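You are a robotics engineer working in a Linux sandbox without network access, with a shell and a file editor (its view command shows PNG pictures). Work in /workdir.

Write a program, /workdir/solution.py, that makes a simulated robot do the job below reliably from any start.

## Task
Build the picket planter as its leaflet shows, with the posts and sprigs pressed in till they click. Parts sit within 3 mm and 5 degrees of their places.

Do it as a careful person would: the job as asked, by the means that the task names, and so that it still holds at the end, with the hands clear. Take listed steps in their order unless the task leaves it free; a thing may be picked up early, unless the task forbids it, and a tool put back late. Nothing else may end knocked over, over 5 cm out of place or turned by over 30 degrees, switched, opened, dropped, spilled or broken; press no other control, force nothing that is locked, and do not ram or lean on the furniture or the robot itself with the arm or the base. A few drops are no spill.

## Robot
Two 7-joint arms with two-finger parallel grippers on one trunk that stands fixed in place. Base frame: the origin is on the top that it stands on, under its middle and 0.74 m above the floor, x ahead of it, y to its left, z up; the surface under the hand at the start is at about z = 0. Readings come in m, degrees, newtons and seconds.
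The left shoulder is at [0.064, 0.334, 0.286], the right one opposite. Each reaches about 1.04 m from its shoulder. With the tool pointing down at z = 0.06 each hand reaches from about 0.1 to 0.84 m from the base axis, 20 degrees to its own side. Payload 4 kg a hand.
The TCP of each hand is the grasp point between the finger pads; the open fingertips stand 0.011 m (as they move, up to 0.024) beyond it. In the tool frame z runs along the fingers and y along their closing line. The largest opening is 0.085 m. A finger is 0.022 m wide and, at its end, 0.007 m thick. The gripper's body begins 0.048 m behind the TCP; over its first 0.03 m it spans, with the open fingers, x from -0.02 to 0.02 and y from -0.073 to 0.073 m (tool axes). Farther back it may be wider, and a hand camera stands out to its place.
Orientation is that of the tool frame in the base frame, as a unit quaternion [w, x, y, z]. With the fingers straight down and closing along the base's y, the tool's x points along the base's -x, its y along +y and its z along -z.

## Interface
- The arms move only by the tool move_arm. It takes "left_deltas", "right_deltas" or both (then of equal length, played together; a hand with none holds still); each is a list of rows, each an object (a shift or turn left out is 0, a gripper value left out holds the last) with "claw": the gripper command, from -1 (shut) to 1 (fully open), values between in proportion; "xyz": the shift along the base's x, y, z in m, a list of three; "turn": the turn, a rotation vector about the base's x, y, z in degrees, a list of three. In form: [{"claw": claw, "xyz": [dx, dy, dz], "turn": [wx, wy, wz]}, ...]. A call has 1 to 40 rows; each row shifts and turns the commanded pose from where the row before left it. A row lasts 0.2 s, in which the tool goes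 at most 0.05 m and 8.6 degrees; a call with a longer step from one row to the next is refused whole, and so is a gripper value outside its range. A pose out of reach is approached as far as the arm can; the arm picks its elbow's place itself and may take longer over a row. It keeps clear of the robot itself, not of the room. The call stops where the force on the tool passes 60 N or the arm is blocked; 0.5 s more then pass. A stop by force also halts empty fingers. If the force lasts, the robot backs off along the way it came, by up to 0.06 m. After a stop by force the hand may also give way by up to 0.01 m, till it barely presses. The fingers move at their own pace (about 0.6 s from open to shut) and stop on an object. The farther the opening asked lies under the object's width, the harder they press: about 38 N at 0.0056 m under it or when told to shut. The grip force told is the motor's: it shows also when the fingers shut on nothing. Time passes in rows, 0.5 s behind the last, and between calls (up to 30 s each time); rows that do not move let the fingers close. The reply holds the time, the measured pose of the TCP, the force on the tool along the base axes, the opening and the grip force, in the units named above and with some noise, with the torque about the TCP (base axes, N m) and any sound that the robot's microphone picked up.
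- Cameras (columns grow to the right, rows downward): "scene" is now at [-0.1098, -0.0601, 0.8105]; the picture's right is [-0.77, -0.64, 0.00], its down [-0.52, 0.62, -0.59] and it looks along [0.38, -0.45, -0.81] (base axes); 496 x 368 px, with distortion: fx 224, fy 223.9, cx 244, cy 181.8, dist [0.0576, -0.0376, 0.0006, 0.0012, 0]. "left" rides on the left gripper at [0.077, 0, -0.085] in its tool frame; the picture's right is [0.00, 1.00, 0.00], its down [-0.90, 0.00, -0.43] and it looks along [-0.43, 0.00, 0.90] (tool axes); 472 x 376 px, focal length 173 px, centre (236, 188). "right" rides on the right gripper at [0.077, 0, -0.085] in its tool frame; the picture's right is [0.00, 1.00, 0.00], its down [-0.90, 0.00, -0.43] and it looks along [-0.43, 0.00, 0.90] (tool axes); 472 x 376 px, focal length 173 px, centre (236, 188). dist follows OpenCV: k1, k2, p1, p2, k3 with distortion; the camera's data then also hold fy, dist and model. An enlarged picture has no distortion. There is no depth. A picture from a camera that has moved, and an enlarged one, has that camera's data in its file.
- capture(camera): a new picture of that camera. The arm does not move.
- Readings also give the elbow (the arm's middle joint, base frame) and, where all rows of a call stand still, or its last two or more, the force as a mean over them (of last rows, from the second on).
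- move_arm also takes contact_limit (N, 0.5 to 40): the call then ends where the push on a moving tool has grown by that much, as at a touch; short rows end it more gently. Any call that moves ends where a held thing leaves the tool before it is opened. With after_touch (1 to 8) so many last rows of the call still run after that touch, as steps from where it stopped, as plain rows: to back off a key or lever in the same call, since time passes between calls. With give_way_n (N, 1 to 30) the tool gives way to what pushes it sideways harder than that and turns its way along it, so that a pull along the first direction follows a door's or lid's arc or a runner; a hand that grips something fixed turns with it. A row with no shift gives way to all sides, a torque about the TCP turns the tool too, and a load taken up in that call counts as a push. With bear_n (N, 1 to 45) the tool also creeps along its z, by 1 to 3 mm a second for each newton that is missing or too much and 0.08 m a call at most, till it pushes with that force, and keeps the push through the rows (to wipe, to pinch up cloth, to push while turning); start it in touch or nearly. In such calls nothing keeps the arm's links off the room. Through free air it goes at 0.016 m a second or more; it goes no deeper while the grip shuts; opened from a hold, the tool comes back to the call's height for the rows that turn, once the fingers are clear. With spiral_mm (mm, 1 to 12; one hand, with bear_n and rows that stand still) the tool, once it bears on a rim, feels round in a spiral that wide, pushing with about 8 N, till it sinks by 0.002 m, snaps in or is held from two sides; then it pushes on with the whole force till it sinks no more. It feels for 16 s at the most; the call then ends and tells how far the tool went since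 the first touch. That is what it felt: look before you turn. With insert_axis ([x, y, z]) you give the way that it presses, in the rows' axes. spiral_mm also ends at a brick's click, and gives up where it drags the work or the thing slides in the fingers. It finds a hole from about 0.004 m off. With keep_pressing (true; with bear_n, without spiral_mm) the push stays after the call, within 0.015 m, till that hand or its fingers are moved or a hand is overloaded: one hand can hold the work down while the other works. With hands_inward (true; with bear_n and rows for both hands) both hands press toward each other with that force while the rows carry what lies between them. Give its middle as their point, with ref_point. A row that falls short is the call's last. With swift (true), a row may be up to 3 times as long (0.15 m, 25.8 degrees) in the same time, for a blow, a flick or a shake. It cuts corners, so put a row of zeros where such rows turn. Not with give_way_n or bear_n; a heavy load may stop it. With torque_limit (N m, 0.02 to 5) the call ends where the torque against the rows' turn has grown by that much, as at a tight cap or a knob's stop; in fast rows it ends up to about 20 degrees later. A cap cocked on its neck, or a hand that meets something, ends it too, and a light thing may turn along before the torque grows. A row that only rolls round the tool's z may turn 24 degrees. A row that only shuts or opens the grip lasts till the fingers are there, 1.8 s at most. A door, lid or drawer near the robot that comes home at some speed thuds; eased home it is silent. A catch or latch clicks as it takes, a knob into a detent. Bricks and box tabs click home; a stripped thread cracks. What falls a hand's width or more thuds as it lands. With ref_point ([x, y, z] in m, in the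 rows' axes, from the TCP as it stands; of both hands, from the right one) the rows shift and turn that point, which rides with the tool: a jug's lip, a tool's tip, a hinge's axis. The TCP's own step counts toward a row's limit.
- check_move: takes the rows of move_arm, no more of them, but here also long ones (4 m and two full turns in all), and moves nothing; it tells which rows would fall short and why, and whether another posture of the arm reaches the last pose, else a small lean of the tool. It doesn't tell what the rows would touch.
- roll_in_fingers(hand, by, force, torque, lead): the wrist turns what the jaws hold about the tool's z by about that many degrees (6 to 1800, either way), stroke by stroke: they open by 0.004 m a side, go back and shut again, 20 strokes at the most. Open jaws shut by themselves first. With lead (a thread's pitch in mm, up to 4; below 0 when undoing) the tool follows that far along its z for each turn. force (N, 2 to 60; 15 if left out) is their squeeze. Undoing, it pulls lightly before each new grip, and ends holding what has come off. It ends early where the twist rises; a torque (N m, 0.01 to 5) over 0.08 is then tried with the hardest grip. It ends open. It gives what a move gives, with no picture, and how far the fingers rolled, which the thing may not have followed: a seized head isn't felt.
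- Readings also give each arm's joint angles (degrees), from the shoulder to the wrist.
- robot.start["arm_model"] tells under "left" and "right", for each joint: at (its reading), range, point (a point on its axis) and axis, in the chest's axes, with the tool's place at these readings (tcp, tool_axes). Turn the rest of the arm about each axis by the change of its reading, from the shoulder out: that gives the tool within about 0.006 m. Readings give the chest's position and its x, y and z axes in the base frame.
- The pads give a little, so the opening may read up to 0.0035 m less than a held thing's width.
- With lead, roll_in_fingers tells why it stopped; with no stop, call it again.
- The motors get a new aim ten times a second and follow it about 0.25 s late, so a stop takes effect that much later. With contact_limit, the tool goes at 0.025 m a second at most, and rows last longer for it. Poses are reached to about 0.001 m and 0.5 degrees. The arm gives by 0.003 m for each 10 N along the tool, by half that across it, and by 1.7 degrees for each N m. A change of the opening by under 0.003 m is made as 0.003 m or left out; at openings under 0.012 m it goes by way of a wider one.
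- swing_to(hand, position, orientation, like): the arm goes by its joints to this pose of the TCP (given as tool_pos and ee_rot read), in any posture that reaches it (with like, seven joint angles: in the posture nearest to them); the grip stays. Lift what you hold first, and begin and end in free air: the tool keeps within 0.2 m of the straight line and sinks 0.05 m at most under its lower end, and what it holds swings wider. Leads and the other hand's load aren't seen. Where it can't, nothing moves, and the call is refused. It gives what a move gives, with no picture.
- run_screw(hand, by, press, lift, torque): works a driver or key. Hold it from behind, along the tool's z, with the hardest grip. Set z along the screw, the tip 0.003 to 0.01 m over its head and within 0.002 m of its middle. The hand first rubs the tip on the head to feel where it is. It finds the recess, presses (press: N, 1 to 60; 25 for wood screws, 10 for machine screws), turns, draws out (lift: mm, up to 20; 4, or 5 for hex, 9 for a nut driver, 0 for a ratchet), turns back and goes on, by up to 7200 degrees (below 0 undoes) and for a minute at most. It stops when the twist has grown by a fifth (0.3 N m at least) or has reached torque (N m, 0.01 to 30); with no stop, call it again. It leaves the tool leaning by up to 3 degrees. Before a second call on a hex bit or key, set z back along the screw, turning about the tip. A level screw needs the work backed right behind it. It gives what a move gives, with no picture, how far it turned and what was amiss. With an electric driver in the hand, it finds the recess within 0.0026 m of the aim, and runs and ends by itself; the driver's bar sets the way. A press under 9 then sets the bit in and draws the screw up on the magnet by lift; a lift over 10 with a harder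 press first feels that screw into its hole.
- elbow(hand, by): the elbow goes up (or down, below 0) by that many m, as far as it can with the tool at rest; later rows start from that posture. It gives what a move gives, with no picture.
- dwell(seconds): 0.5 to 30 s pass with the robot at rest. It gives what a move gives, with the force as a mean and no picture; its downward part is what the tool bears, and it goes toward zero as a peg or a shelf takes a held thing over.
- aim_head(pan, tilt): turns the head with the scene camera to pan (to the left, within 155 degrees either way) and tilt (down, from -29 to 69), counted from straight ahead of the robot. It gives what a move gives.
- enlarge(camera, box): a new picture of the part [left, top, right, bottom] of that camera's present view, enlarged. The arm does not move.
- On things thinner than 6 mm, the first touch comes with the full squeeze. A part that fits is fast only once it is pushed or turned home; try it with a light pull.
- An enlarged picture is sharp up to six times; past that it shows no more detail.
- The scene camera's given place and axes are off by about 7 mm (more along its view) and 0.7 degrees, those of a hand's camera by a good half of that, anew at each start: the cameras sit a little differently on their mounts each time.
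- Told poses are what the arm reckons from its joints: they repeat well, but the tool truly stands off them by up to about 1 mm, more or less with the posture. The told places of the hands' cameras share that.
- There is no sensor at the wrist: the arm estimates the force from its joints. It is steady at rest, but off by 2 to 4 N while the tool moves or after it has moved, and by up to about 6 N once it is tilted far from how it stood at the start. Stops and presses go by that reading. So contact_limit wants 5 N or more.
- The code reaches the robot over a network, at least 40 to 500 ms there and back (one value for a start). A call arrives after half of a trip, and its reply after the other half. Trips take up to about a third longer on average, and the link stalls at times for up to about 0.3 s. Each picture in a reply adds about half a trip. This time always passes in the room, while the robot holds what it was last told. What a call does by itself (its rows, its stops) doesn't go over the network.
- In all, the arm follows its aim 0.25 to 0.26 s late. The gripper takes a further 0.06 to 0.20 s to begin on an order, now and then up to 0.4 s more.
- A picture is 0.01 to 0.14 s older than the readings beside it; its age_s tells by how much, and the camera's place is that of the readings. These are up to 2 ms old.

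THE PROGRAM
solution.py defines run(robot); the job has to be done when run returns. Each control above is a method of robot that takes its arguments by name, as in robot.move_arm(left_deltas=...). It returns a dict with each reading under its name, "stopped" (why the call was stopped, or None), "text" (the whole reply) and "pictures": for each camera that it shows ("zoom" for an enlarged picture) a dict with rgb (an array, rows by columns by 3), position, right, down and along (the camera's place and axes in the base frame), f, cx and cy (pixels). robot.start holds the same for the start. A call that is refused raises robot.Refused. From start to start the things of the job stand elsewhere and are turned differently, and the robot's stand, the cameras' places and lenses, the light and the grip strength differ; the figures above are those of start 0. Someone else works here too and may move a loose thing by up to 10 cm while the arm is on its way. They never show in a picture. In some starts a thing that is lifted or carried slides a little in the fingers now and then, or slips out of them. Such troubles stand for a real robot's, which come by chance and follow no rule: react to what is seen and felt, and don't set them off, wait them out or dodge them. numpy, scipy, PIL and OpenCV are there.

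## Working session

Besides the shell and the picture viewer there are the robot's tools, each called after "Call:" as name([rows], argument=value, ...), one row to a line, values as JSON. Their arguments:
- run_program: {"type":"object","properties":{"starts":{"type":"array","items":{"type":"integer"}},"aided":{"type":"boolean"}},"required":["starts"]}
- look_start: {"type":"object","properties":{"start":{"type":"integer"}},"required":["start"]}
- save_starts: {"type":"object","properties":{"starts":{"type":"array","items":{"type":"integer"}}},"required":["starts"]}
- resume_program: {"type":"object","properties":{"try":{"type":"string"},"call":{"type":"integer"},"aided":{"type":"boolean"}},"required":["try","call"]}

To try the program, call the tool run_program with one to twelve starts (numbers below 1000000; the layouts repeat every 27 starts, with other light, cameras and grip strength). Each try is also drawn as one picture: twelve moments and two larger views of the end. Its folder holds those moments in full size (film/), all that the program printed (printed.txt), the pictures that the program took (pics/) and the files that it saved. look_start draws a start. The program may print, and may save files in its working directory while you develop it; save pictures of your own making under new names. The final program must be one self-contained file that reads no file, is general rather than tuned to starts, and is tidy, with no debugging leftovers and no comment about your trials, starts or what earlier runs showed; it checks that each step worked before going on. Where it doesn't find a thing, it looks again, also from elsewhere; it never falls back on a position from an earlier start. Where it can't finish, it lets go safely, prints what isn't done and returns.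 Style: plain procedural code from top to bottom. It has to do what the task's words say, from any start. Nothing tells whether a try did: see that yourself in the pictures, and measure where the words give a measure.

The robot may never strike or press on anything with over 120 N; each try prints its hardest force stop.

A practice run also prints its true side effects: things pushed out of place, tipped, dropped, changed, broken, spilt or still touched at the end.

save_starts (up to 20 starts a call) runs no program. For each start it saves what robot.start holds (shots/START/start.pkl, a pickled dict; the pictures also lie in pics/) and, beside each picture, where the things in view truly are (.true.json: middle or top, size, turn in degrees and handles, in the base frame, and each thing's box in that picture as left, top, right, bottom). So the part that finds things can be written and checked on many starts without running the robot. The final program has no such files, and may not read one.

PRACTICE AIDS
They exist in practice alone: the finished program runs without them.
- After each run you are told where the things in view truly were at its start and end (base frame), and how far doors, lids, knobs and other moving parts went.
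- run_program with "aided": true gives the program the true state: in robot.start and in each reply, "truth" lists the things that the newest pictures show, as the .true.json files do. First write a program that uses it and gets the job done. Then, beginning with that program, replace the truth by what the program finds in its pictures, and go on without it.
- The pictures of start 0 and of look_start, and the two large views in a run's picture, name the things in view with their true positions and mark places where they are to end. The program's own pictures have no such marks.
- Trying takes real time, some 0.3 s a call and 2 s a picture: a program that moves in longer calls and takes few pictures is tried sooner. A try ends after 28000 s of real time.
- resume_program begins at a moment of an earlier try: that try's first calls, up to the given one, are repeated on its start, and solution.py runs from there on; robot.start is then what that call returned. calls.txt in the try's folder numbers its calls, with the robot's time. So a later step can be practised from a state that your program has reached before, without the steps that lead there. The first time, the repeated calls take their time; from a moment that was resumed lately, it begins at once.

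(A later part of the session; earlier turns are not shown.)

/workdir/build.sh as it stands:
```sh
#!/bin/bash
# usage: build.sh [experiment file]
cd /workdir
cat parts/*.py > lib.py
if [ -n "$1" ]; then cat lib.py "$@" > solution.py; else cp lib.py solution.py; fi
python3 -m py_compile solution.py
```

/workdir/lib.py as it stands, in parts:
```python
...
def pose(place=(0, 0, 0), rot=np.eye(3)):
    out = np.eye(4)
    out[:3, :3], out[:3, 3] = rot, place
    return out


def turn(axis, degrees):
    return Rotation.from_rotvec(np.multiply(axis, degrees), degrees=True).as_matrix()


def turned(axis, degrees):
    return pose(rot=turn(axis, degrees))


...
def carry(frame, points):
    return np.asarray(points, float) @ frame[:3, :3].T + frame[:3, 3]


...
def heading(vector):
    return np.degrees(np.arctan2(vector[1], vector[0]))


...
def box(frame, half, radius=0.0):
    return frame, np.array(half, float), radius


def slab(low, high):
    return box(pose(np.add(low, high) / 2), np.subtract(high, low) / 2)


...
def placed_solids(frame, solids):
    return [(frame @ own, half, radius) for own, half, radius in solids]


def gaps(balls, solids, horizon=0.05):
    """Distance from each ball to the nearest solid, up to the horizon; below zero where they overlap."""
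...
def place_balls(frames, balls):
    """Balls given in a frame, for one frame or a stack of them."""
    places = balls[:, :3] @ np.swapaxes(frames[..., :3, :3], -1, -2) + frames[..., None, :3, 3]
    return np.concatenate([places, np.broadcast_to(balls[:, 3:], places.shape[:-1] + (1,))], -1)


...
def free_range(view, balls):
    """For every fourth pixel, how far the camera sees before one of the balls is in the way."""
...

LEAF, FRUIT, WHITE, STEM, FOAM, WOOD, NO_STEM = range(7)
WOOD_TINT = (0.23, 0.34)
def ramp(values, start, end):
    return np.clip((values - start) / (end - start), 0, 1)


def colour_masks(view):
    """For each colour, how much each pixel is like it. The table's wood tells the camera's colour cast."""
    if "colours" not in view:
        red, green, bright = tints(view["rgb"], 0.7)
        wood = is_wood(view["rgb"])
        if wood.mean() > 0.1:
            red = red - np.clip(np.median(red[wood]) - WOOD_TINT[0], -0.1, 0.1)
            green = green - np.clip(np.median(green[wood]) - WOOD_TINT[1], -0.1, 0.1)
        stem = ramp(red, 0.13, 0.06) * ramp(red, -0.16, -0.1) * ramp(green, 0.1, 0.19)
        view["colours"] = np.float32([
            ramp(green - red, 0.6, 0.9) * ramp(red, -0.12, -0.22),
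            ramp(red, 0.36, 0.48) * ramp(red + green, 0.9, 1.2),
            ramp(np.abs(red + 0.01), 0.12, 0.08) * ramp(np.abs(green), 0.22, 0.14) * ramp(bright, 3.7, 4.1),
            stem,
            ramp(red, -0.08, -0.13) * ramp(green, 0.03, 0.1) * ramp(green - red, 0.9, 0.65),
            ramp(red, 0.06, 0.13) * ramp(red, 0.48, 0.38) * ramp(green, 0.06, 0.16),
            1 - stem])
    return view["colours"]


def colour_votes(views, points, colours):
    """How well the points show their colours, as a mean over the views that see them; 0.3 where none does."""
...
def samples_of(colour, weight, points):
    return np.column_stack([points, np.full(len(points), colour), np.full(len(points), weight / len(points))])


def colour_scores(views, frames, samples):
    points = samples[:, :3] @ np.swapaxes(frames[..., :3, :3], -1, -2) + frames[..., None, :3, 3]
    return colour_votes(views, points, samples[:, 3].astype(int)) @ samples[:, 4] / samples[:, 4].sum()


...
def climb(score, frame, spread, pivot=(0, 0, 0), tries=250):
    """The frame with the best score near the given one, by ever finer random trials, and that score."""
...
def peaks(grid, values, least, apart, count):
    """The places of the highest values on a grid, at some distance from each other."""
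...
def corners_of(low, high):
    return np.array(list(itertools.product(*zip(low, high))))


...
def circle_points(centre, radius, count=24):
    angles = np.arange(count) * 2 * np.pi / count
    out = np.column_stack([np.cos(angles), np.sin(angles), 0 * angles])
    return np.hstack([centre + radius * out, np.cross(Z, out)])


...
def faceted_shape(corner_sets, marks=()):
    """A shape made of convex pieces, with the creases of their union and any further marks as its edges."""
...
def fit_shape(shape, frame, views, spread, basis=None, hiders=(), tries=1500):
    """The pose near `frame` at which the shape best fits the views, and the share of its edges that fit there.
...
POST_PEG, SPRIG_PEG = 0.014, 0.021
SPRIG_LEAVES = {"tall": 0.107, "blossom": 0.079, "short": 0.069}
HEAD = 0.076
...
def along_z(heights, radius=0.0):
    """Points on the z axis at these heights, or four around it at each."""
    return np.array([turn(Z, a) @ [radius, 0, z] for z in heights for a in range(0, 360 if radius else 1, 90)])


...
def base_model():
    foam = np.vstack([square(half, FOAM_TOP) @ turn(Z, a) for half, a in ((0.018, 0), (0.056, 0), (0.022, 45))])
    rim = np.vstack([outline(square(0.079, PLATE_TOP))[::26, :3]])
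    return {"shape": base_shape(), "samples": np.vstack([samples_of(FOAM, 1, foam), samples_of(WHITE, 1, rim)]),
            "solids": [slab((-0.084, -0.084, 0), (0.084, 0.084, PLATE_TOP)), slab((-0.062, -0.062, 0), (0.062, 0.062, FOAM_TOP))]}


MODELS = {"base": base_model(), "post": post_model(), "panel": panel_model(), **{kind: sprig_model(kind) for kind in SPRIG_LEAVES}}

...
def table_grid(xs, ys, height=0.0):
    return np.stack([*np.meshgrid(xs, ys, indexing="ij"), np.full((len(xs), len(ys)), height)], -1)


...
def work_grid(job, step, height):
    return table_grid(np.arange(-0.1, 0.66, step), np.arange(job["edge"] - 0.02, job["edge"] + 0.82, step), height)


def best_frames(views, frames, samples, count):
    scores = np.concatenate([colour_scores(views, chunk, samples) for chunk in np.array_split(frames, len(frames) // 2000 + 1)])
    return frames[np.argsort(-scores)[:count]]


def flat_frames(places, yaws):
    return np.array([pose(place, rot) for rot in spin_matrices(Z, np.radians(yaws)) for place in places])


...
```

View /workdir/v/a.png

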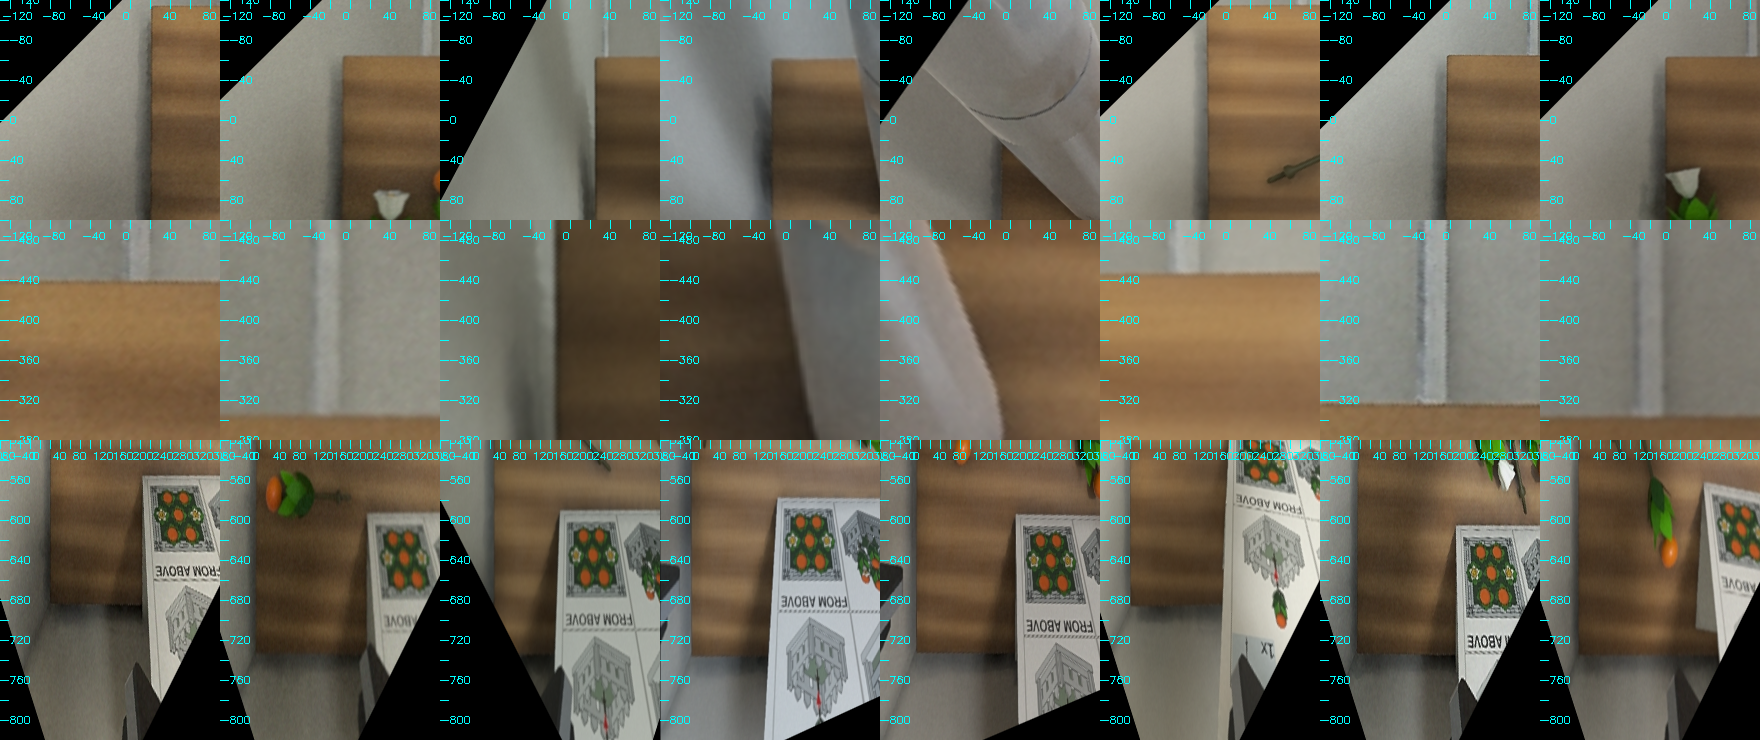

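```bash
cd /workdir && python3 - <<'EOF'
s=open('parts/42_colour.py').read()
s=s.replace("WOOD, NO_STEM = range(7)","WOOD, NO_STEM, HOLLOW = range(8)").replace("            1 - stem])","            1 - stem,\n            ramp(cv2.GaussianBlur(bright, (0, 0), 7) - bright, 0.3, 0.7)])")
open('parts/42_colour.py','w').write(s)
s=open('parts/46_shapes.py').read()
s=s.replace('''MODELS = {"base": base_model(), ''','''def rack_model():
    board = [(x, y, 0.004) for x in (-0.078, -0.025, 0.025, 0.075, 0.12) for y in (-0.076, 0.076)]
    return {"shape": faceted_shape([corners_of((-0.125, -0.082, 0), (0.125, 0.082, 0.004)), corners_of((-0.125, -0.082, 0), (-0.085, 0.082, 0.02))]),
            "samples": samples_of(WOOD, 3, board + [(x, 0, 0.004) for x in (-0.025, 0.025, 0.075)]),
            "solids": [slab((-0.125, -0.082, 0), (0.125, 0.082, 0.004)), slab((-0.125, -0.082, 0), (-0.085, 0.082, 0.02))]
            + [slab((x - 0.014, -0.06, 0), (x + 0.014, 0.06, 0.018)) for x in (-0.05, 0, 0.05, 0.1)]}


def holder_model():
    holes = np.array([(0.035 * k, 0.035 - 0.07 * (k % 2), 0.028) for k in range(-3, 4)])
    low, high = (-0.125, -0.06, 0), (0.125, 0.06, 0.028)
    return {"shape": faceted_shape([corners_of(low, high)], [circle_points(hole, 0.0042) for hole in holes]), "solids": [slab(low, high)],
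            "samples": np.vstack([samples_of(HOLLOW, 1, holes), samples_of(WOOD, 0.4, holes * [1, -1, 1])])}


def leaflet_model():
    face = [(z * 0.36, y, z) for z in (0.004, 0.012) for y in np.linspace(-0.2, 0.2, 9)]
    sides = [(z * 0.36, y, z) for z in (0.01, 0.03, 0.05) for y in (-0.205, 0.205)]
    table = [(x, y, 0) for x in (-0.004, -0.015) for y in np.linspace(-0.2, 0.2, 9)] + [(0.01, y, 0) for y in (-0.23, -0.216, 0.216, 0.23)]
    return {"samples": np.vstack([samples_of(WHITE, 1, face + sides), samples_of(WOOD, 1, table)]),
            "solids": [box(turned(Y, 19) @ pose((0.05, 0, 0.155)), (0.052, 0.215, 0.16)), slab((0.1, -0.215, 0), (0.3, 0.215, 0.29))]}


SLOTS = [("post", pose((-0.105, y, 0.006))) for y in (-0.063, -0.021, 0.021, 0.063)] \\
    + [("panel", pose((x, 0, 0.004), turn(Z, 90))) for x in (-0.05, 0, 0.05, 0.1)]
MODELS = {"base": base_model(), "rack": rack_model(), "holder": holder_model(), "leaflet": leaflet_model(),
          ''')
open('parts/46_shapes.py','w').write(s)
EOF
cat >> parts/52_find.py <<'EOF'


def find_table(job, views):
    """The table's right and far edges; a wall stands just beyond each."""
    xs, ys = np.arange(0.0, 0.9, 0.002), np.arange(job["edge"] - 0.1, job["edge"] + 0.35, 0.002)
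    wood = ndimage.binary_opening(colour_votes(views, table_grid(xs, ys), WOOD) > 0.7, np.ones((5, 5)))
    return ys[wood.sum(0) > 25].min(), xs[wood.sum(1) > 25].max()


def best_fit(views, frames, samples, spread, starts=4):
    """The best of these frames by colour, refined, and its score."""
    return max((climb(lambda tried: colour_scores(views, tried, samples), frame, spread) for frame in best_frames(views, frames, samples, starts)),
               key=lambda fit: fit[1])


def find_leaflet(job, views):
    places = table_grid(np.arange(0.45, job["far"], 0.01), job["edge"] + np.arange(0.2, 0.7, 0.02)).reshape(-1, 3)
    frame, score = best_fit(views, flat_frames(places, range(-16, 17, 4)), MODELS["leaflet"]["samples"], (8, 20, 0, 0, 0, 3), 2)
    return frame if score > 0.6 else None


def find_holder(job, views):
    grid, holder = work_grid(job, 0.002, 0.028), MODELS["holder"]
    holes = peaks(grid, colour_votes(views, grid, HOLLOW) * ndimage.uniform_filter(colour_votes(views, grid, WOOD), 15) ** 3, 0.25, 0.02, 14)
    if not holes:
        return None
    frames = np.concatenate([flat_frames(holes, range(0, 360, 2)) @ pose(-hole) for hole in holder["samples"][:7, :3]])
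    frame, share = max((fit_shape(holder["shape"], frame, views, (4, 4, 0, 0, 0, 2), tries=200) for frame in best_frames(views, frames, holder["samples"], 6)),
                       key=lambda fit: fit[1])
    return frame if share > 0.3 else None


def placed_samples(frame, samples):
    return np.column_stack([carry(frame, samples[:, :3]), samples[:, 3:]])


def find_rack(job, views, slots):
    """The rack's frame, found by the parts in these of its slots, or None."""
    samples = np.vstack([MODELS["rack"]["samples"]] + [placed_samples(slot, MODELS[kind]["samples"])[::2] * [1, 1, 1, 1, 2] for kind, slot in slots])
    grid = work_grid(job, 0.005, 0.06)
    stripes = np.minimum(*(ndimage.uniform_filter(colour_votes(views, grid, colour) ** 2, 30) for colour in (WHITE, WOOD)))
    stripes[np.linalg.norm(grid - job["base"][:3, 3], axis=-1) < 0.15] = 0
    around = table_grid(np.arange(-0.06, 0.061, 0.012), np.arange(-0.06, 0.061, 0.012)).reshape(-1, 3)
    frames = [flat_frames(around + place * [1, 1, 0], range(0, 360, 8)) for place in peaks(grid, stripes, 0.02, 0.1, 6)]
    frame, score = best_fit(views, np.concatenate(frames), samples, (10, 10, 0, 0, 0, 6), 8)
    return (frame if score > 0.65 else None), score


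def resting(kind, frames):
    """How far a part would reach below the table top in each of these frames."""
    balls = place_balls(frames, MODELS[kind]["balls"])
    return np.maximum(0, (0.7 * balls[..., 3] - balls[..., 2]).max(-1))


def sprig_at(views, kind, place):
    """The best frame by colour for a sprig with its leaves near this place, and its score."""
    model = MODELS[kind]
    ways = [turn(Z, a) @ turn(Y, tilt) for tilt in (70, 82, 91, 103) for a in range(0, 360, 7)] + [np.eye(3)]
    frames = np.array([pose(place, way) @ pose(shift * Z - model["middle"]) for way in ways for shift in (-0.012, 0, 0.012)])

    def score(tried):
        return colour_scores(views, tried, model["samples"]) - 25 * resting(kind, tried)

    first = frames[score(frames).argmax()]
    frame, _ = climb(score, first, (12, 12, 10, 10, 10, 0), model["middle"], 150)
    return climb(score, frame, (4, 4, 4, 3, 3, 0), model["middle"], 100)


def find_sprigs(job, views, ignored):
    """All sprigs that the views show outside the ignored solids, as (kind, frame, score), best first."""
    grid = np.stack([work_grid(job, 0.006, height) for height in (*np.arange(0.02, 0.07, 0.008), 0.11, 0.12, 0.135, 0.15)], 2)
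    leafy = ndimage.uniform_filter(colour_votes(views, grid, LEAF), (4, 4, 1)) - 0.5 * grid[..., 2]
    places, leafy = grid[leafy > 0.5], leafy[leafy > 0.5]
    outside = gaps(np.column_stack([places, 0 * leafy]), ignored) > 0
    guesses = [(kind, *sprig_at(views, kind, place)) for place in peaks(places[outside], leafy[outside], 0.5, 0.028, 16) for kind in SPRIG_LEAVES]
    found = []
    for kind, frame, score in sorted(guesses, key=lambda guess: -guess[2]):
        if score > 0.6 and all(np.linalg.norm(sprig_marks(kind, frame) - sprig_marks(*other[:2]), axis=1).min() > 0.022 for other in found):
            found.append((kind, frame, score))
    return found


def sprig_marks(kind, frame):
    """The middle of a sprig's leaves and of its head."""
    return carry(frame, [MODELS[kind]["middle"], (SPRIG_LEAVES[kind] + HEAD) * Z])
EOF
./build.sh; cat > t_find.py <<'EOF'
from lib import *
from shapes_p import draw
import pickle,glob,sys,time
np.set_printoptions(precision=3,suppress=True,linewidth=170)
for s in (sys.argv[1:] or (0,1,2,3,6,7,9,13,19,21,23,26)):
    D=pickle.load(open(f'v/D{s}.pkl','rb')); t=[time.time()]
    job=D['job']; V=D['survey']
    e0=job['edge']; job['edge'],job['far']=find_table(job,V); t+=[time.time()]
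    L=find_leaflet(job,V); t+=[time.time()]
    H=find_holder(job,V); t+=[time.time()]
    R,sc=find_rack(job,V,SLOTS); t+=[time.time()]
    job.update(leaflet=L,holder=H,rack=R)
    S=find_sprigs(job,V,placed_solids(L,MODELS['leaflet']['solids'])); t+=[time.time()]
    f=lambda F: None if F is None else (*F[:2,3].round(3).tolist(),round(float(heading(F[:3,0])),1))
    P=sorted([t for t in D['truth'] if 'panel' in t['name']],key=lambda t:t['centre'][0])[1]
    print(s,'edge %.3f (%.3f) far %.3f'%(job['edge'],e0,job['far']),'L',f(L),'H',f(H),'R',f(R),P['centre'][:2],P['yaw']+90,round(sc,2),np.diff(t).round(1))
    T=[t for t in D['truth'] if 'mandarin' in t['name'] or 'blossom' in t['name']]
    o=[]
    for k,F,sc in S:
        c=carry(F,[0,0,{'tall':.0985,'short':.0795,'blossom':.0825}[k]])
        tt=min(T,key=lambda t:np.linalg.norm(c-t['centre']))
        F2,sh=fit_shape(MODELS[k]['shape'],F,V,(5,5,5,2,2,0),F@pose(MODELS[k]['middle']),tries=500)
        c2=carry(F2,[0,0,{'tall':.0985,'short':.0795,'blossom':.0825}[k]])
        o.append('%s%s %.2f %.0f/%.0f %.2f'%(k[0],'' if k in tt['name'] else '!!',sc,1000*np.linalg.norm(c-tt['centre']),1000*np.linalg.norm(c2-tt['centre']),sh))
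    print('    ',len(S),' | '.join(o))
    D['sprigs']=S
    for v in V:
        for key in('colours','slopes','edge_distance'): v.pop(key,None)
    job['edge_fine']=job['edge']; job['edge']=e0
    pickle.dump(D,open(f'v/D{s}.pkl','wb'))
EOF
python3 t_find.py
```

```text
0 edge -0.735 (-0.755) far 0.684 L (0.554, -0.341, 0.1) H (0.265, -0.56, -0.1) R (0.292, -0.788, 177.4) [0.227, -0.162] -2.0 0.75 [0.1 0.1 1.6 1.5 1.5]
     9 s 0.92 5/2 0.73 | b 0.90 4/1 0.63 | s 0.90 2/1 0.64 | s 0.89 4/2 0.69 | b 0.88 3/1 0.66 | s 0.88 3/2 0.65 | t 0.86 3/3 0.54 | t 0.73 16/15 0.44 | b 0.65 102/102 0.22
1 edge -0.834 (-0.840) far 0.686 L (0.54, -0.375, -1.1) H (0.266, -0.66, 0.0) R (0.178, -0.886, 177.4) [0.255, -0.286] 5.0 0.74 [0.1 0.1 1.6 1.2 1.5]
     8 s 0.91 4/1 0.72 | s 0.90 3/1 0.74 | s 0.89 4/2 0.61 | t 0.87 4/2 0.65 | b 0.86 3/2 0.69 | s 0.86 4/2 0.66 | s 0.76 85/84 0.37 | s 0.75 16/18 0.36
2 edge -0.883 (-0.875) far 0.732 L (0.591, -0.453, 0.7) H (0.314, -0.709, -0.2) R (0.348, -0.927, 6.2) [0.312, -0.305] -6.0 0.75 [0.1 0.1 1.6 1.3 1.6]
     8 b 0.86 6/5 0.54 | s 0.86 4/3 0.61 | b 0.84 2/1 0.51 | t 0.84 4/5 0.55 | s 0.81 4/3 0.57 | s 0.81 4/2 0.56 | s 0.72 24/22 0.39 | t!! 0.67 15/14 0.33
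3 edge -0.686 (-0.700) far 0.734 L (0.593, -0.306, 1.0) H (0.315, -0.512, -0.0) R (0.289, -0.739, 178.2) [0.327, -0.127] 5.0 0.75 [0.1 0.1 1.4 1.2 1.6]
     8 s 0.92 6/3 0.52 | s 0.91 3/2 0.78 | b 0.90 4/3 0.56 | b 0.89 2/2 0.57 | s 0.88 4/3 0.69 | s!! 0.86 23/19 0.50 | s 0.85 6/5 0.61 | b!! 0.66 47/49 0.17
6 edge -0.484 (-0.510) far 0.734 L (0.59, -0.141, -0.4) H (0.314, -0.31, 0.1) R (0.369, 0.075, -3.0) [0.369, 0.081] -2.0 0.86 [0.1 0.1 1.8 1.3 1.6]
     9 s 0.93 4/4 0.60 | s 0.91 8/3 0.48 | s 0.91 4/3 0.72 | b 0.91 10/9 0.48 | s 0.90 4/2 0.66 | b 0.89 7/5 0.57 | t 0.88 6/4 0.65 | b!! 0.69 38/37 0.14 | s!! 0.65 48/47 0.25
7 edge -0.485 (-0.485) far 0.732 L (0.601, -0.085, 0.7) H (0.314, -0.31, -0.2) R (0.371, -0.534, 3.5) [0.275, 0.083] 4.0 0.73 [0.1 0.1 1.4 1.4 1.6]
     7 s 0.89 5/2 0.56 | s 0.89 5/1 0.68 | b 0.89 3/1 0.63 | b 0.87 7/7 0.48 | t 0.85 2/1 0.59 | s 0.85 5/1 0.66 | s 0.82 6/4 0.57
9 edge -0.483 (-0.465) far 0.734 L (0.579, -0.103, 0.0) H (0.303, -0.306, -0.6) R (0.628, 0.006, 93.5) [0.276, 0.098] -2.0 0.74 [0.1 0.1 1.6 1.3 1.8]
     10 s 0.94 5/3 0.54 | b 0.93 3/2 0.50 | t 0.92 4/3 0.56 | s 0.90 7/5 0.52 | s 0.85 6/4 0.56 | b 0.81 6/4 0.69 | s 0.66 25/25 0.33 | s 0.64 149/148 0.27 | b!! 0.64 135/134 0.27 | s!! 0.63 23/24 0.36
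13 edge -0.433 (-0.425) far 0.732 L (0.595, -0.024, -0.5) H (0.315, -0.259, -0.1) R (0.27, -0.464, -0.4) [0.35, 0.13] 2.0 0.74 [0.1 0.2 1.5 1.3 1.6]
     9 t 0.92 3/2 0.58 | s 0.91 3/2 0.66 | s 0.90 4/2 0.69 | b 0.89 4/2 0.56 | s 0.88 2/4 0.60 | b 0.84 18/20 0.52 | b 0.83 8/1 0.56 | s 0.81 8/8 0.45 | t!! 0.69 27/26 0.24
19 edge -0.737 (-0.715) far 0.684 L (0.526, -0.328, -5.6) H (0.265, -0.563, 0.3) R (0.387, -0.776, 7.5) [0.28, -0.173] 2.0 0.74 [0.1 0.1 1.6 1.5 1.7]
     8 b 0.92 4/4 0.49 | s 0.90 4/4 0.62 | b 0.90 6/6 0.63 | s 0.88 3/3 0.54 | s 0.86 4/3 0.66 | s 0.86 3/5 0.49 | b!! 0.72 16/13 0.23 | t!! 0.65 114/112 0.25
21 edge -0.686 (-0.680) far 0.734 L (0.604, -0.279, -0.3) H (0.324, -0.521, -1.9) R (0.24, -0.733, 175.9) [0.35, -0.111] 4.0 0.74 [0.1 0.2 1.7 1.4 1.5]
     8 t 0.92 2/2 0.60 | b 0.92 3/2 0.69 | s 0.91 4/3 0.73 | s 0.90 2/1 0.67 | s 0.88 3/3 0.61 | s 0.88 9/5 0.50 | s!! 0.64 11/8 0.36 | b!! 0.62 17/16 0.40
23 edge -0.684 (-0.670) far 0.736 L (0.595, -0.29, 0.3) H (0.316, -0.509, 0.1) R (0.37, -0.73, 9.8) [0.253, -0.12] -2.0 0.74 [0.1 0.1 1.6 1.1 1.4]
     7 t 0.88 1/2 0.65 | b 0.88 5/3 0.62 | s 0.87 2/1 0.64 | s 0.86 4/3 0.63 | s 0.82 2/1 0.65 | b!! 0.70 456/455 0.33 | b!! 0.60 65/62 0.14
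26 edge -0.684 (-0.680) far 0.734 L (0.584, -0.225, -5.9) H (0.315, -0.51, 0.2) R (-0.111, -0.453, 86.1) [0.296, -0.109] -8.0 0.71 [0.1 0.1 1.7 1.3 1.5]
     9 s 0.90 4/2 0.67 | b 0.89 4/3 0.49 | s 0.85 3/1 0.62 | b 0.85 2/2 0.54 | t 0.84 8/5 0.48 | s 0.84 2/2 0.72 | s 0.81 19/20 0.47 | s 0.77 5/2 0.57 | s 0.72 40/40 0.37
```

```bash
cd /workdir && python3 - <<'EOF'
s=open('parts/52_find.py').read()
s=s[:s.index('def find_rack(')]+'''def find_rack(job, views, slots):
    """The rack's frame, found by the parts in these of its slots, or None."""
    samples = np.vstack([MODELS["rack"]["samples"]] + [placed_samples(slot, MODELS[kind]["samples"])[::2] * [1, 1, 1, 1, 2] for kind, slot in slots])
    grid = work_grid(job, 0.003, 0.07)
    white = colour_votes(views, grid, WHITE) ** 2
    slender = (white - ndimage.grey_opening(white, 12)) * (np.linalg.norm(grid - job["base"][:3, 3], axis=-1) > 0.14)
    around = table_grid(np.arange(-0.07, 0.071, 0.01), np.arange(-0.07, 0.071, 0.01)).reshape(-1, 3)
    places = peaks(grid, ndimage.uniform_filter(slender, 55), 0, 0.15, 2)
    frames = np.concatenate([flat_frames(around + place * [1, 1, 0], range(0, 360, 6)) for place in places])
    frame, score = best_fit(views, frames, samples, (10, 10, 0, 0, 0, 6), 8)
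    return (frame if score > 0.65 else None), score


def sunk(kind, frames):
    """How far a part would reach below the table top in each of these frames."""
    balls = place_balls(frames, MODELS[kind]["balls"])
    return np.maximum(0, (0.7 * balls[..., 3] - balls[..., 2]).max(-1))


def without(views, kind, frame):
    """The views with this part blanked out."""
    balls = place_balls(frame, MODELS[kind]["balls"] * [1, 1, 1, 1.1])
    for view in views:
        colour_masks(view)
    return [dict(view, free_range=np.where(free_range(view, balls) < 9, 0, view["free_range"])) for view in views]


def lying_score(views, kind, frames):
    return colour_scores(views, frames, MODELS[kind]["samples"]) - 25 * sunk(kind, frames)


def lying_sprig(views, kind, place):
    """The best frame by colour for a sprig that lies with its leaves near this place."""
    middle = MODELS[kind]["middle"]
    ways = [turn(Z, a) @ turn(Y, tilt) for tilt in (70, 82, 91, 103) for a in range(0, 360, 7)]
    frames = np.array([pose(place, way) @ pose(shift * Z - middle) for way in ways for shift in (-0.012, 0, 0.012)])
    frame = frames[lying_score(views, kind, frames).argmax()]
    for spread in ((12, 12, 10, 10, 10, 0), (4, 4, 4, 3, 3, 0)):
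        frame, _ = climb(lambda tried: lying_score(views, kind, tried), frame, spread, middle, 120)
    return frame


def standing_score(views, kind, frame):
    """How well the views show a sprig standing there; from above, its stem is hidden."""
    head = SPRIG_LEAVES[kind] + HEAD
    crown = samples_of(WHITE, 1, along_z([head + 0.008], 0.0125)) if kind == "blossom" else samples_of(FRUIT, 1, along_z([head], 0.009))
    leaves = samples_of(LEAF, 1, along_z(SPRIG_LEAVES[kind] + np.array([0.025, 0.04]), 0.014))
    return min(colour_scores(views, frame, crown), colour_scores(views, frame, leaves) + 0.25)


def leafy_places(job, views, count):
    grid = np.stack([work_grid(job, 0.006, height) for height in np.arange(0.02, 0.085, 0.008)], 2)
    leafy = ndimage.uniform_filter(colour_votes(views, grid, LEAF), (4, 4, 1)) - grid[..., 2]
    places, leafy = grid[leafy > 0.45], leafy[leafy > 0.45]
    outside = gaps(np.column_stack([places, 0 * leafy]), placed_solids(job["leaflet"], MODELS["leaflet"]["solids"])) > 0
    return peaks(places[outside], leafy[outside], 0.45, 0.028, count)


def find_sprigs(job, views, wanted):
    """The sprigs of the wanted kinds that the views show, as (kind, frame)."""
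    found, wanted = [], list(wanted)
    holes = [] if job["holder"] is None else carry(job["holder"], MODELS["holder"]["samples"][:7, :3])
    guesses = [(kind, pose(hole - SPRIG_PEG * Z)) for hole in holes for kind in set(wanted)]
    while guesses and wanted:
        kind, frame = max((guess for guess in guesses if guess[0] in wanted), key=lambda guess: standing_score(views, *guess))
        if standing_score(views, kind, frame) < 0.66:
            break
        found.append((kind, frame))
        wanted.remove(kind)
        views = without(views, kind, frame)
    lying, left_over = [], views
    for _ in range(3):
        if len(lying) == len(wanted):
            break
        guesses = [(kind, lying_sprig(left_over, kind, place)) for place in leafy_places(job, left_over, 2 * (len(wanted) - len(lying)))
                   for kind in set(wanted)]
        for least in (0.8, 0.7, 0.6, 0.5):
            count = len(lying)
            while True:
                heads = [kind == "blossom" for kind, _ in lying]
                open_guesses = [guess for guess in guesses if heads.count(guess[0] == "blossom") < sum((kind == "blossom") == (guess[0] == "blossom") for kind in wanted)]
                best = max(open_guesses, key=lambda guess: lying_score(left_over, *guess), default=None)
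                if best is None or lying_score(left_over, *best) < least:
                    break
                lying.append(best)
                left_over = without(left_over, *best)
            if len(lying) > count:
                break
    return found + sort_by_length(views, lying, wanted)


def fit_sprig(views, kind, frame, spread=(5, 5, 5, 2, 2, 0)):
    return fit_shape(MODELS[kind]["shape"], frame, views, spread, frame @ pose(MODELS[kind]["middle"]), tries=500)


def as_other_kind(kind, frame, other):
    return frame @ pose((SPRIG_LEAVES[kind] - SPRIG_LEAVES[other]) * Z)


def sort_by_length(views, sprigs, wanted):
    """Fits the sprigs' outlines, and tells the tall one from the short ones."""
    fits = []
    for kind, frame in sprigs:
        fits.append({})
        for other in ["blossom"] if kind == "blossom" else sorted(set(wanted) - {"blossom"}):
            start, _ = climb(lambda tried: lying_score(views, other, tried), as_other_kind(kind, frame, other), (4, 4, 4, 4, 4, 0), MODELS[other]["middle"])
            fitted, share = fit_sprig(views, other, start)
            fits[-1][other] = fitted, share + lying_score(views, other, fitted)
    leads = [fit["tall"][1] - fit.get("short", (0, 0))[1] if "tall" in fit else -9 for fit in fits]
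    all_there = sum("tall" in fit for fit in fits) > wanted.count("short")
    tall = int(np.argmax(leads)) if fits and (max(leads) > 0 or all_there) else None
    kinds = ["tall" if k == tall else "blossom" if "blossom" in fit else "short" for k, fit in enumerate(fits)]
    return [(kind, fit[kind][0]) for kind, fit in zip(kinds, fits)]
'''
open('parts/52_find.py','w').write(s)
s=open('t_find.py').read()
s=s.replace("S=find_sprigs(job,V,placed_solids(L,MODELS['leaflet']['solids']))","S=find_sprigs(job,V,['tall']+['blossom']*2+['short']*4)")
a=s.index("    for k,F,sc in S"); b=s.index("    print('    ',len(S)")
s=s[:a]+'''    for k,F in S:
        c=carry(F,[0,0,{'tall':.0985,'short':.0795,'blossom':.0825}[k]])
        tt=min(T,key=lambda t:np.linalg.norm(c-t['centre']))
        o.append('%s%s%s %.2f %.0f'%(k[0],'' if k in tt['name'] else '!!','^' if F[2,2]>0.9 else '',standing_score(V,k,F) if F[2,2]>0.9 else lying_score(V,k,F),1000*np.linalg.norm(c-tt['centre'])))
'''+s[b:]
s=s.replace("print(s,'edge %.3f (%.3f) far %.3f'%(job['edge'],e0,job['far']),'L',f(L),'H',f(H),'R'","print(s,'R'")
open('t_find.py','w').write(s)
EOF
./build.sh; python3 t_find.py
```

```text
0 R (0.228, -0.153, 0.2) [0.227, -0.162] -2.0 0.86 [0.1 0.1 1.5 1.2 3.7]
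     7 s 0.88 2 | b 0.90 4 | s 0.86 1 | s 0.84 2 | b 0.86 1 | t 0.79 1 | s 0.85 4
1 R (0.254, -0.285, 3.2) [0.255, -0.286] 5.0 0.86 [0.1 0.1 1.5 1.  3.1]
     7 b^ 0.81 1 | s 0.80 2 | s 0.89 1 | t 0.84 2 | s 0.81 2 | b 0.85 3 | s 0.83 2
2 R (0.311, -0.308, -5.2) [0.312, -0.305] -6.0 0.89 [0.1 0.1 1.6 1.1 3.8]
     7 b 0.77 6 | s 0.75 2 | b 0.83 1 | t 0.78 6 | s 0.80 3 | s 0.80 2 | s 0.68 29
3 R (0.326, -0.126, 9.7) [0.327, -0.127] 5.0 0.88 [0.1 0.1 1.4 1.  3.7]
     7 s 0.89 3 | s 0.89 3 | b 0.89 3 | b 0.87 2 | s 0.84 3 | t 0.77 3 | s 0.83 6
6 R (0.368, 0.075, -3.1) [0.369, 0.081] -2.0 0.86 [0.1 0.2 1.8 1.2 4.1]
     7 s 0.91 4 | s 0.88 2 | b 0.83 5 | s 0.90 3 | s 0.90 2 | b 0.85 4 | t 0.85 4
7 R (0.275, 0.082, 6.1) [0.275, 0.083] 4.0 0.86 [0.1 0.1 1.3 1.1 3.8]
     7 s 0.85 2 | b 0.86 1 | s 0.85 1 | b 0.83 7 | s 0.81 0 | t 0.84 1 | s 0.78 9
9 R (0.28, 0.095, -1.4) [0.276, 0.098] -2.0 0.86 [0.1 0.1 1.5 1.1 3. ]
     7 s^ 0.68 2 | s 0.91 3 | b 0.92 2 | t 0.83 3 | s 0.85 2 | s 0.81 3 | b 0.76 4
13 R (0.352, 0.129, 2.8) [0.35, 0.13] 2.0 0.86 [0.1 0.1 1.4 1.1 3.6]
     7 t 0.89 2 | s 0.88 2 | s 0.89 2 | b 0.85 1 | s 0.87 9 | b 0.78 1 | s 0.78 10
19 R (0.282, -0.169, 3.5) [0.28, -0.173] 2.0 0.87 [0.1 0.1 1.4 1.  1.9]
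     7 t^ 0.80 2 | b 0.90 4 | b 0.89 5 | s 0.88 4 | s 0.79 3 | s 0.83 3 | s 0.72 5
21 R (0.35, -0.114, 4.3) [0.35, -0.111] 4.0 0.87 [0.1 0.1 1.6 1.1 3.9]
     7 s 0.86 1 | b 0.89 2 | t 0.88 2 | s 0.89 3 | s 0.89 1 | s 0.83 3 | b 0.80 8
23 R (0.256, -0.114, -2.2) [0.253, -0.12] -2.0 0.86 [0.1 0.1 1.6 1.1 2.8]
     7 s^ 0.84 2 | b^ 0.72 2 | t 0.86 3 | b 0.88 2 | s 0.86 1 | s 0.82 7 | s 0.77 6
26 R (0.296, -0.105, -8.3) [0.296, -0.109] -8.0 0.87 [0.1 0.2 1.7 1.1 3.7]
     7 s 0.88 4 | b 0.86 2 | t 0.79 4 | s 0.81 1 | s 0.83 1 | b 0.84 5 | s 0.70 9
```

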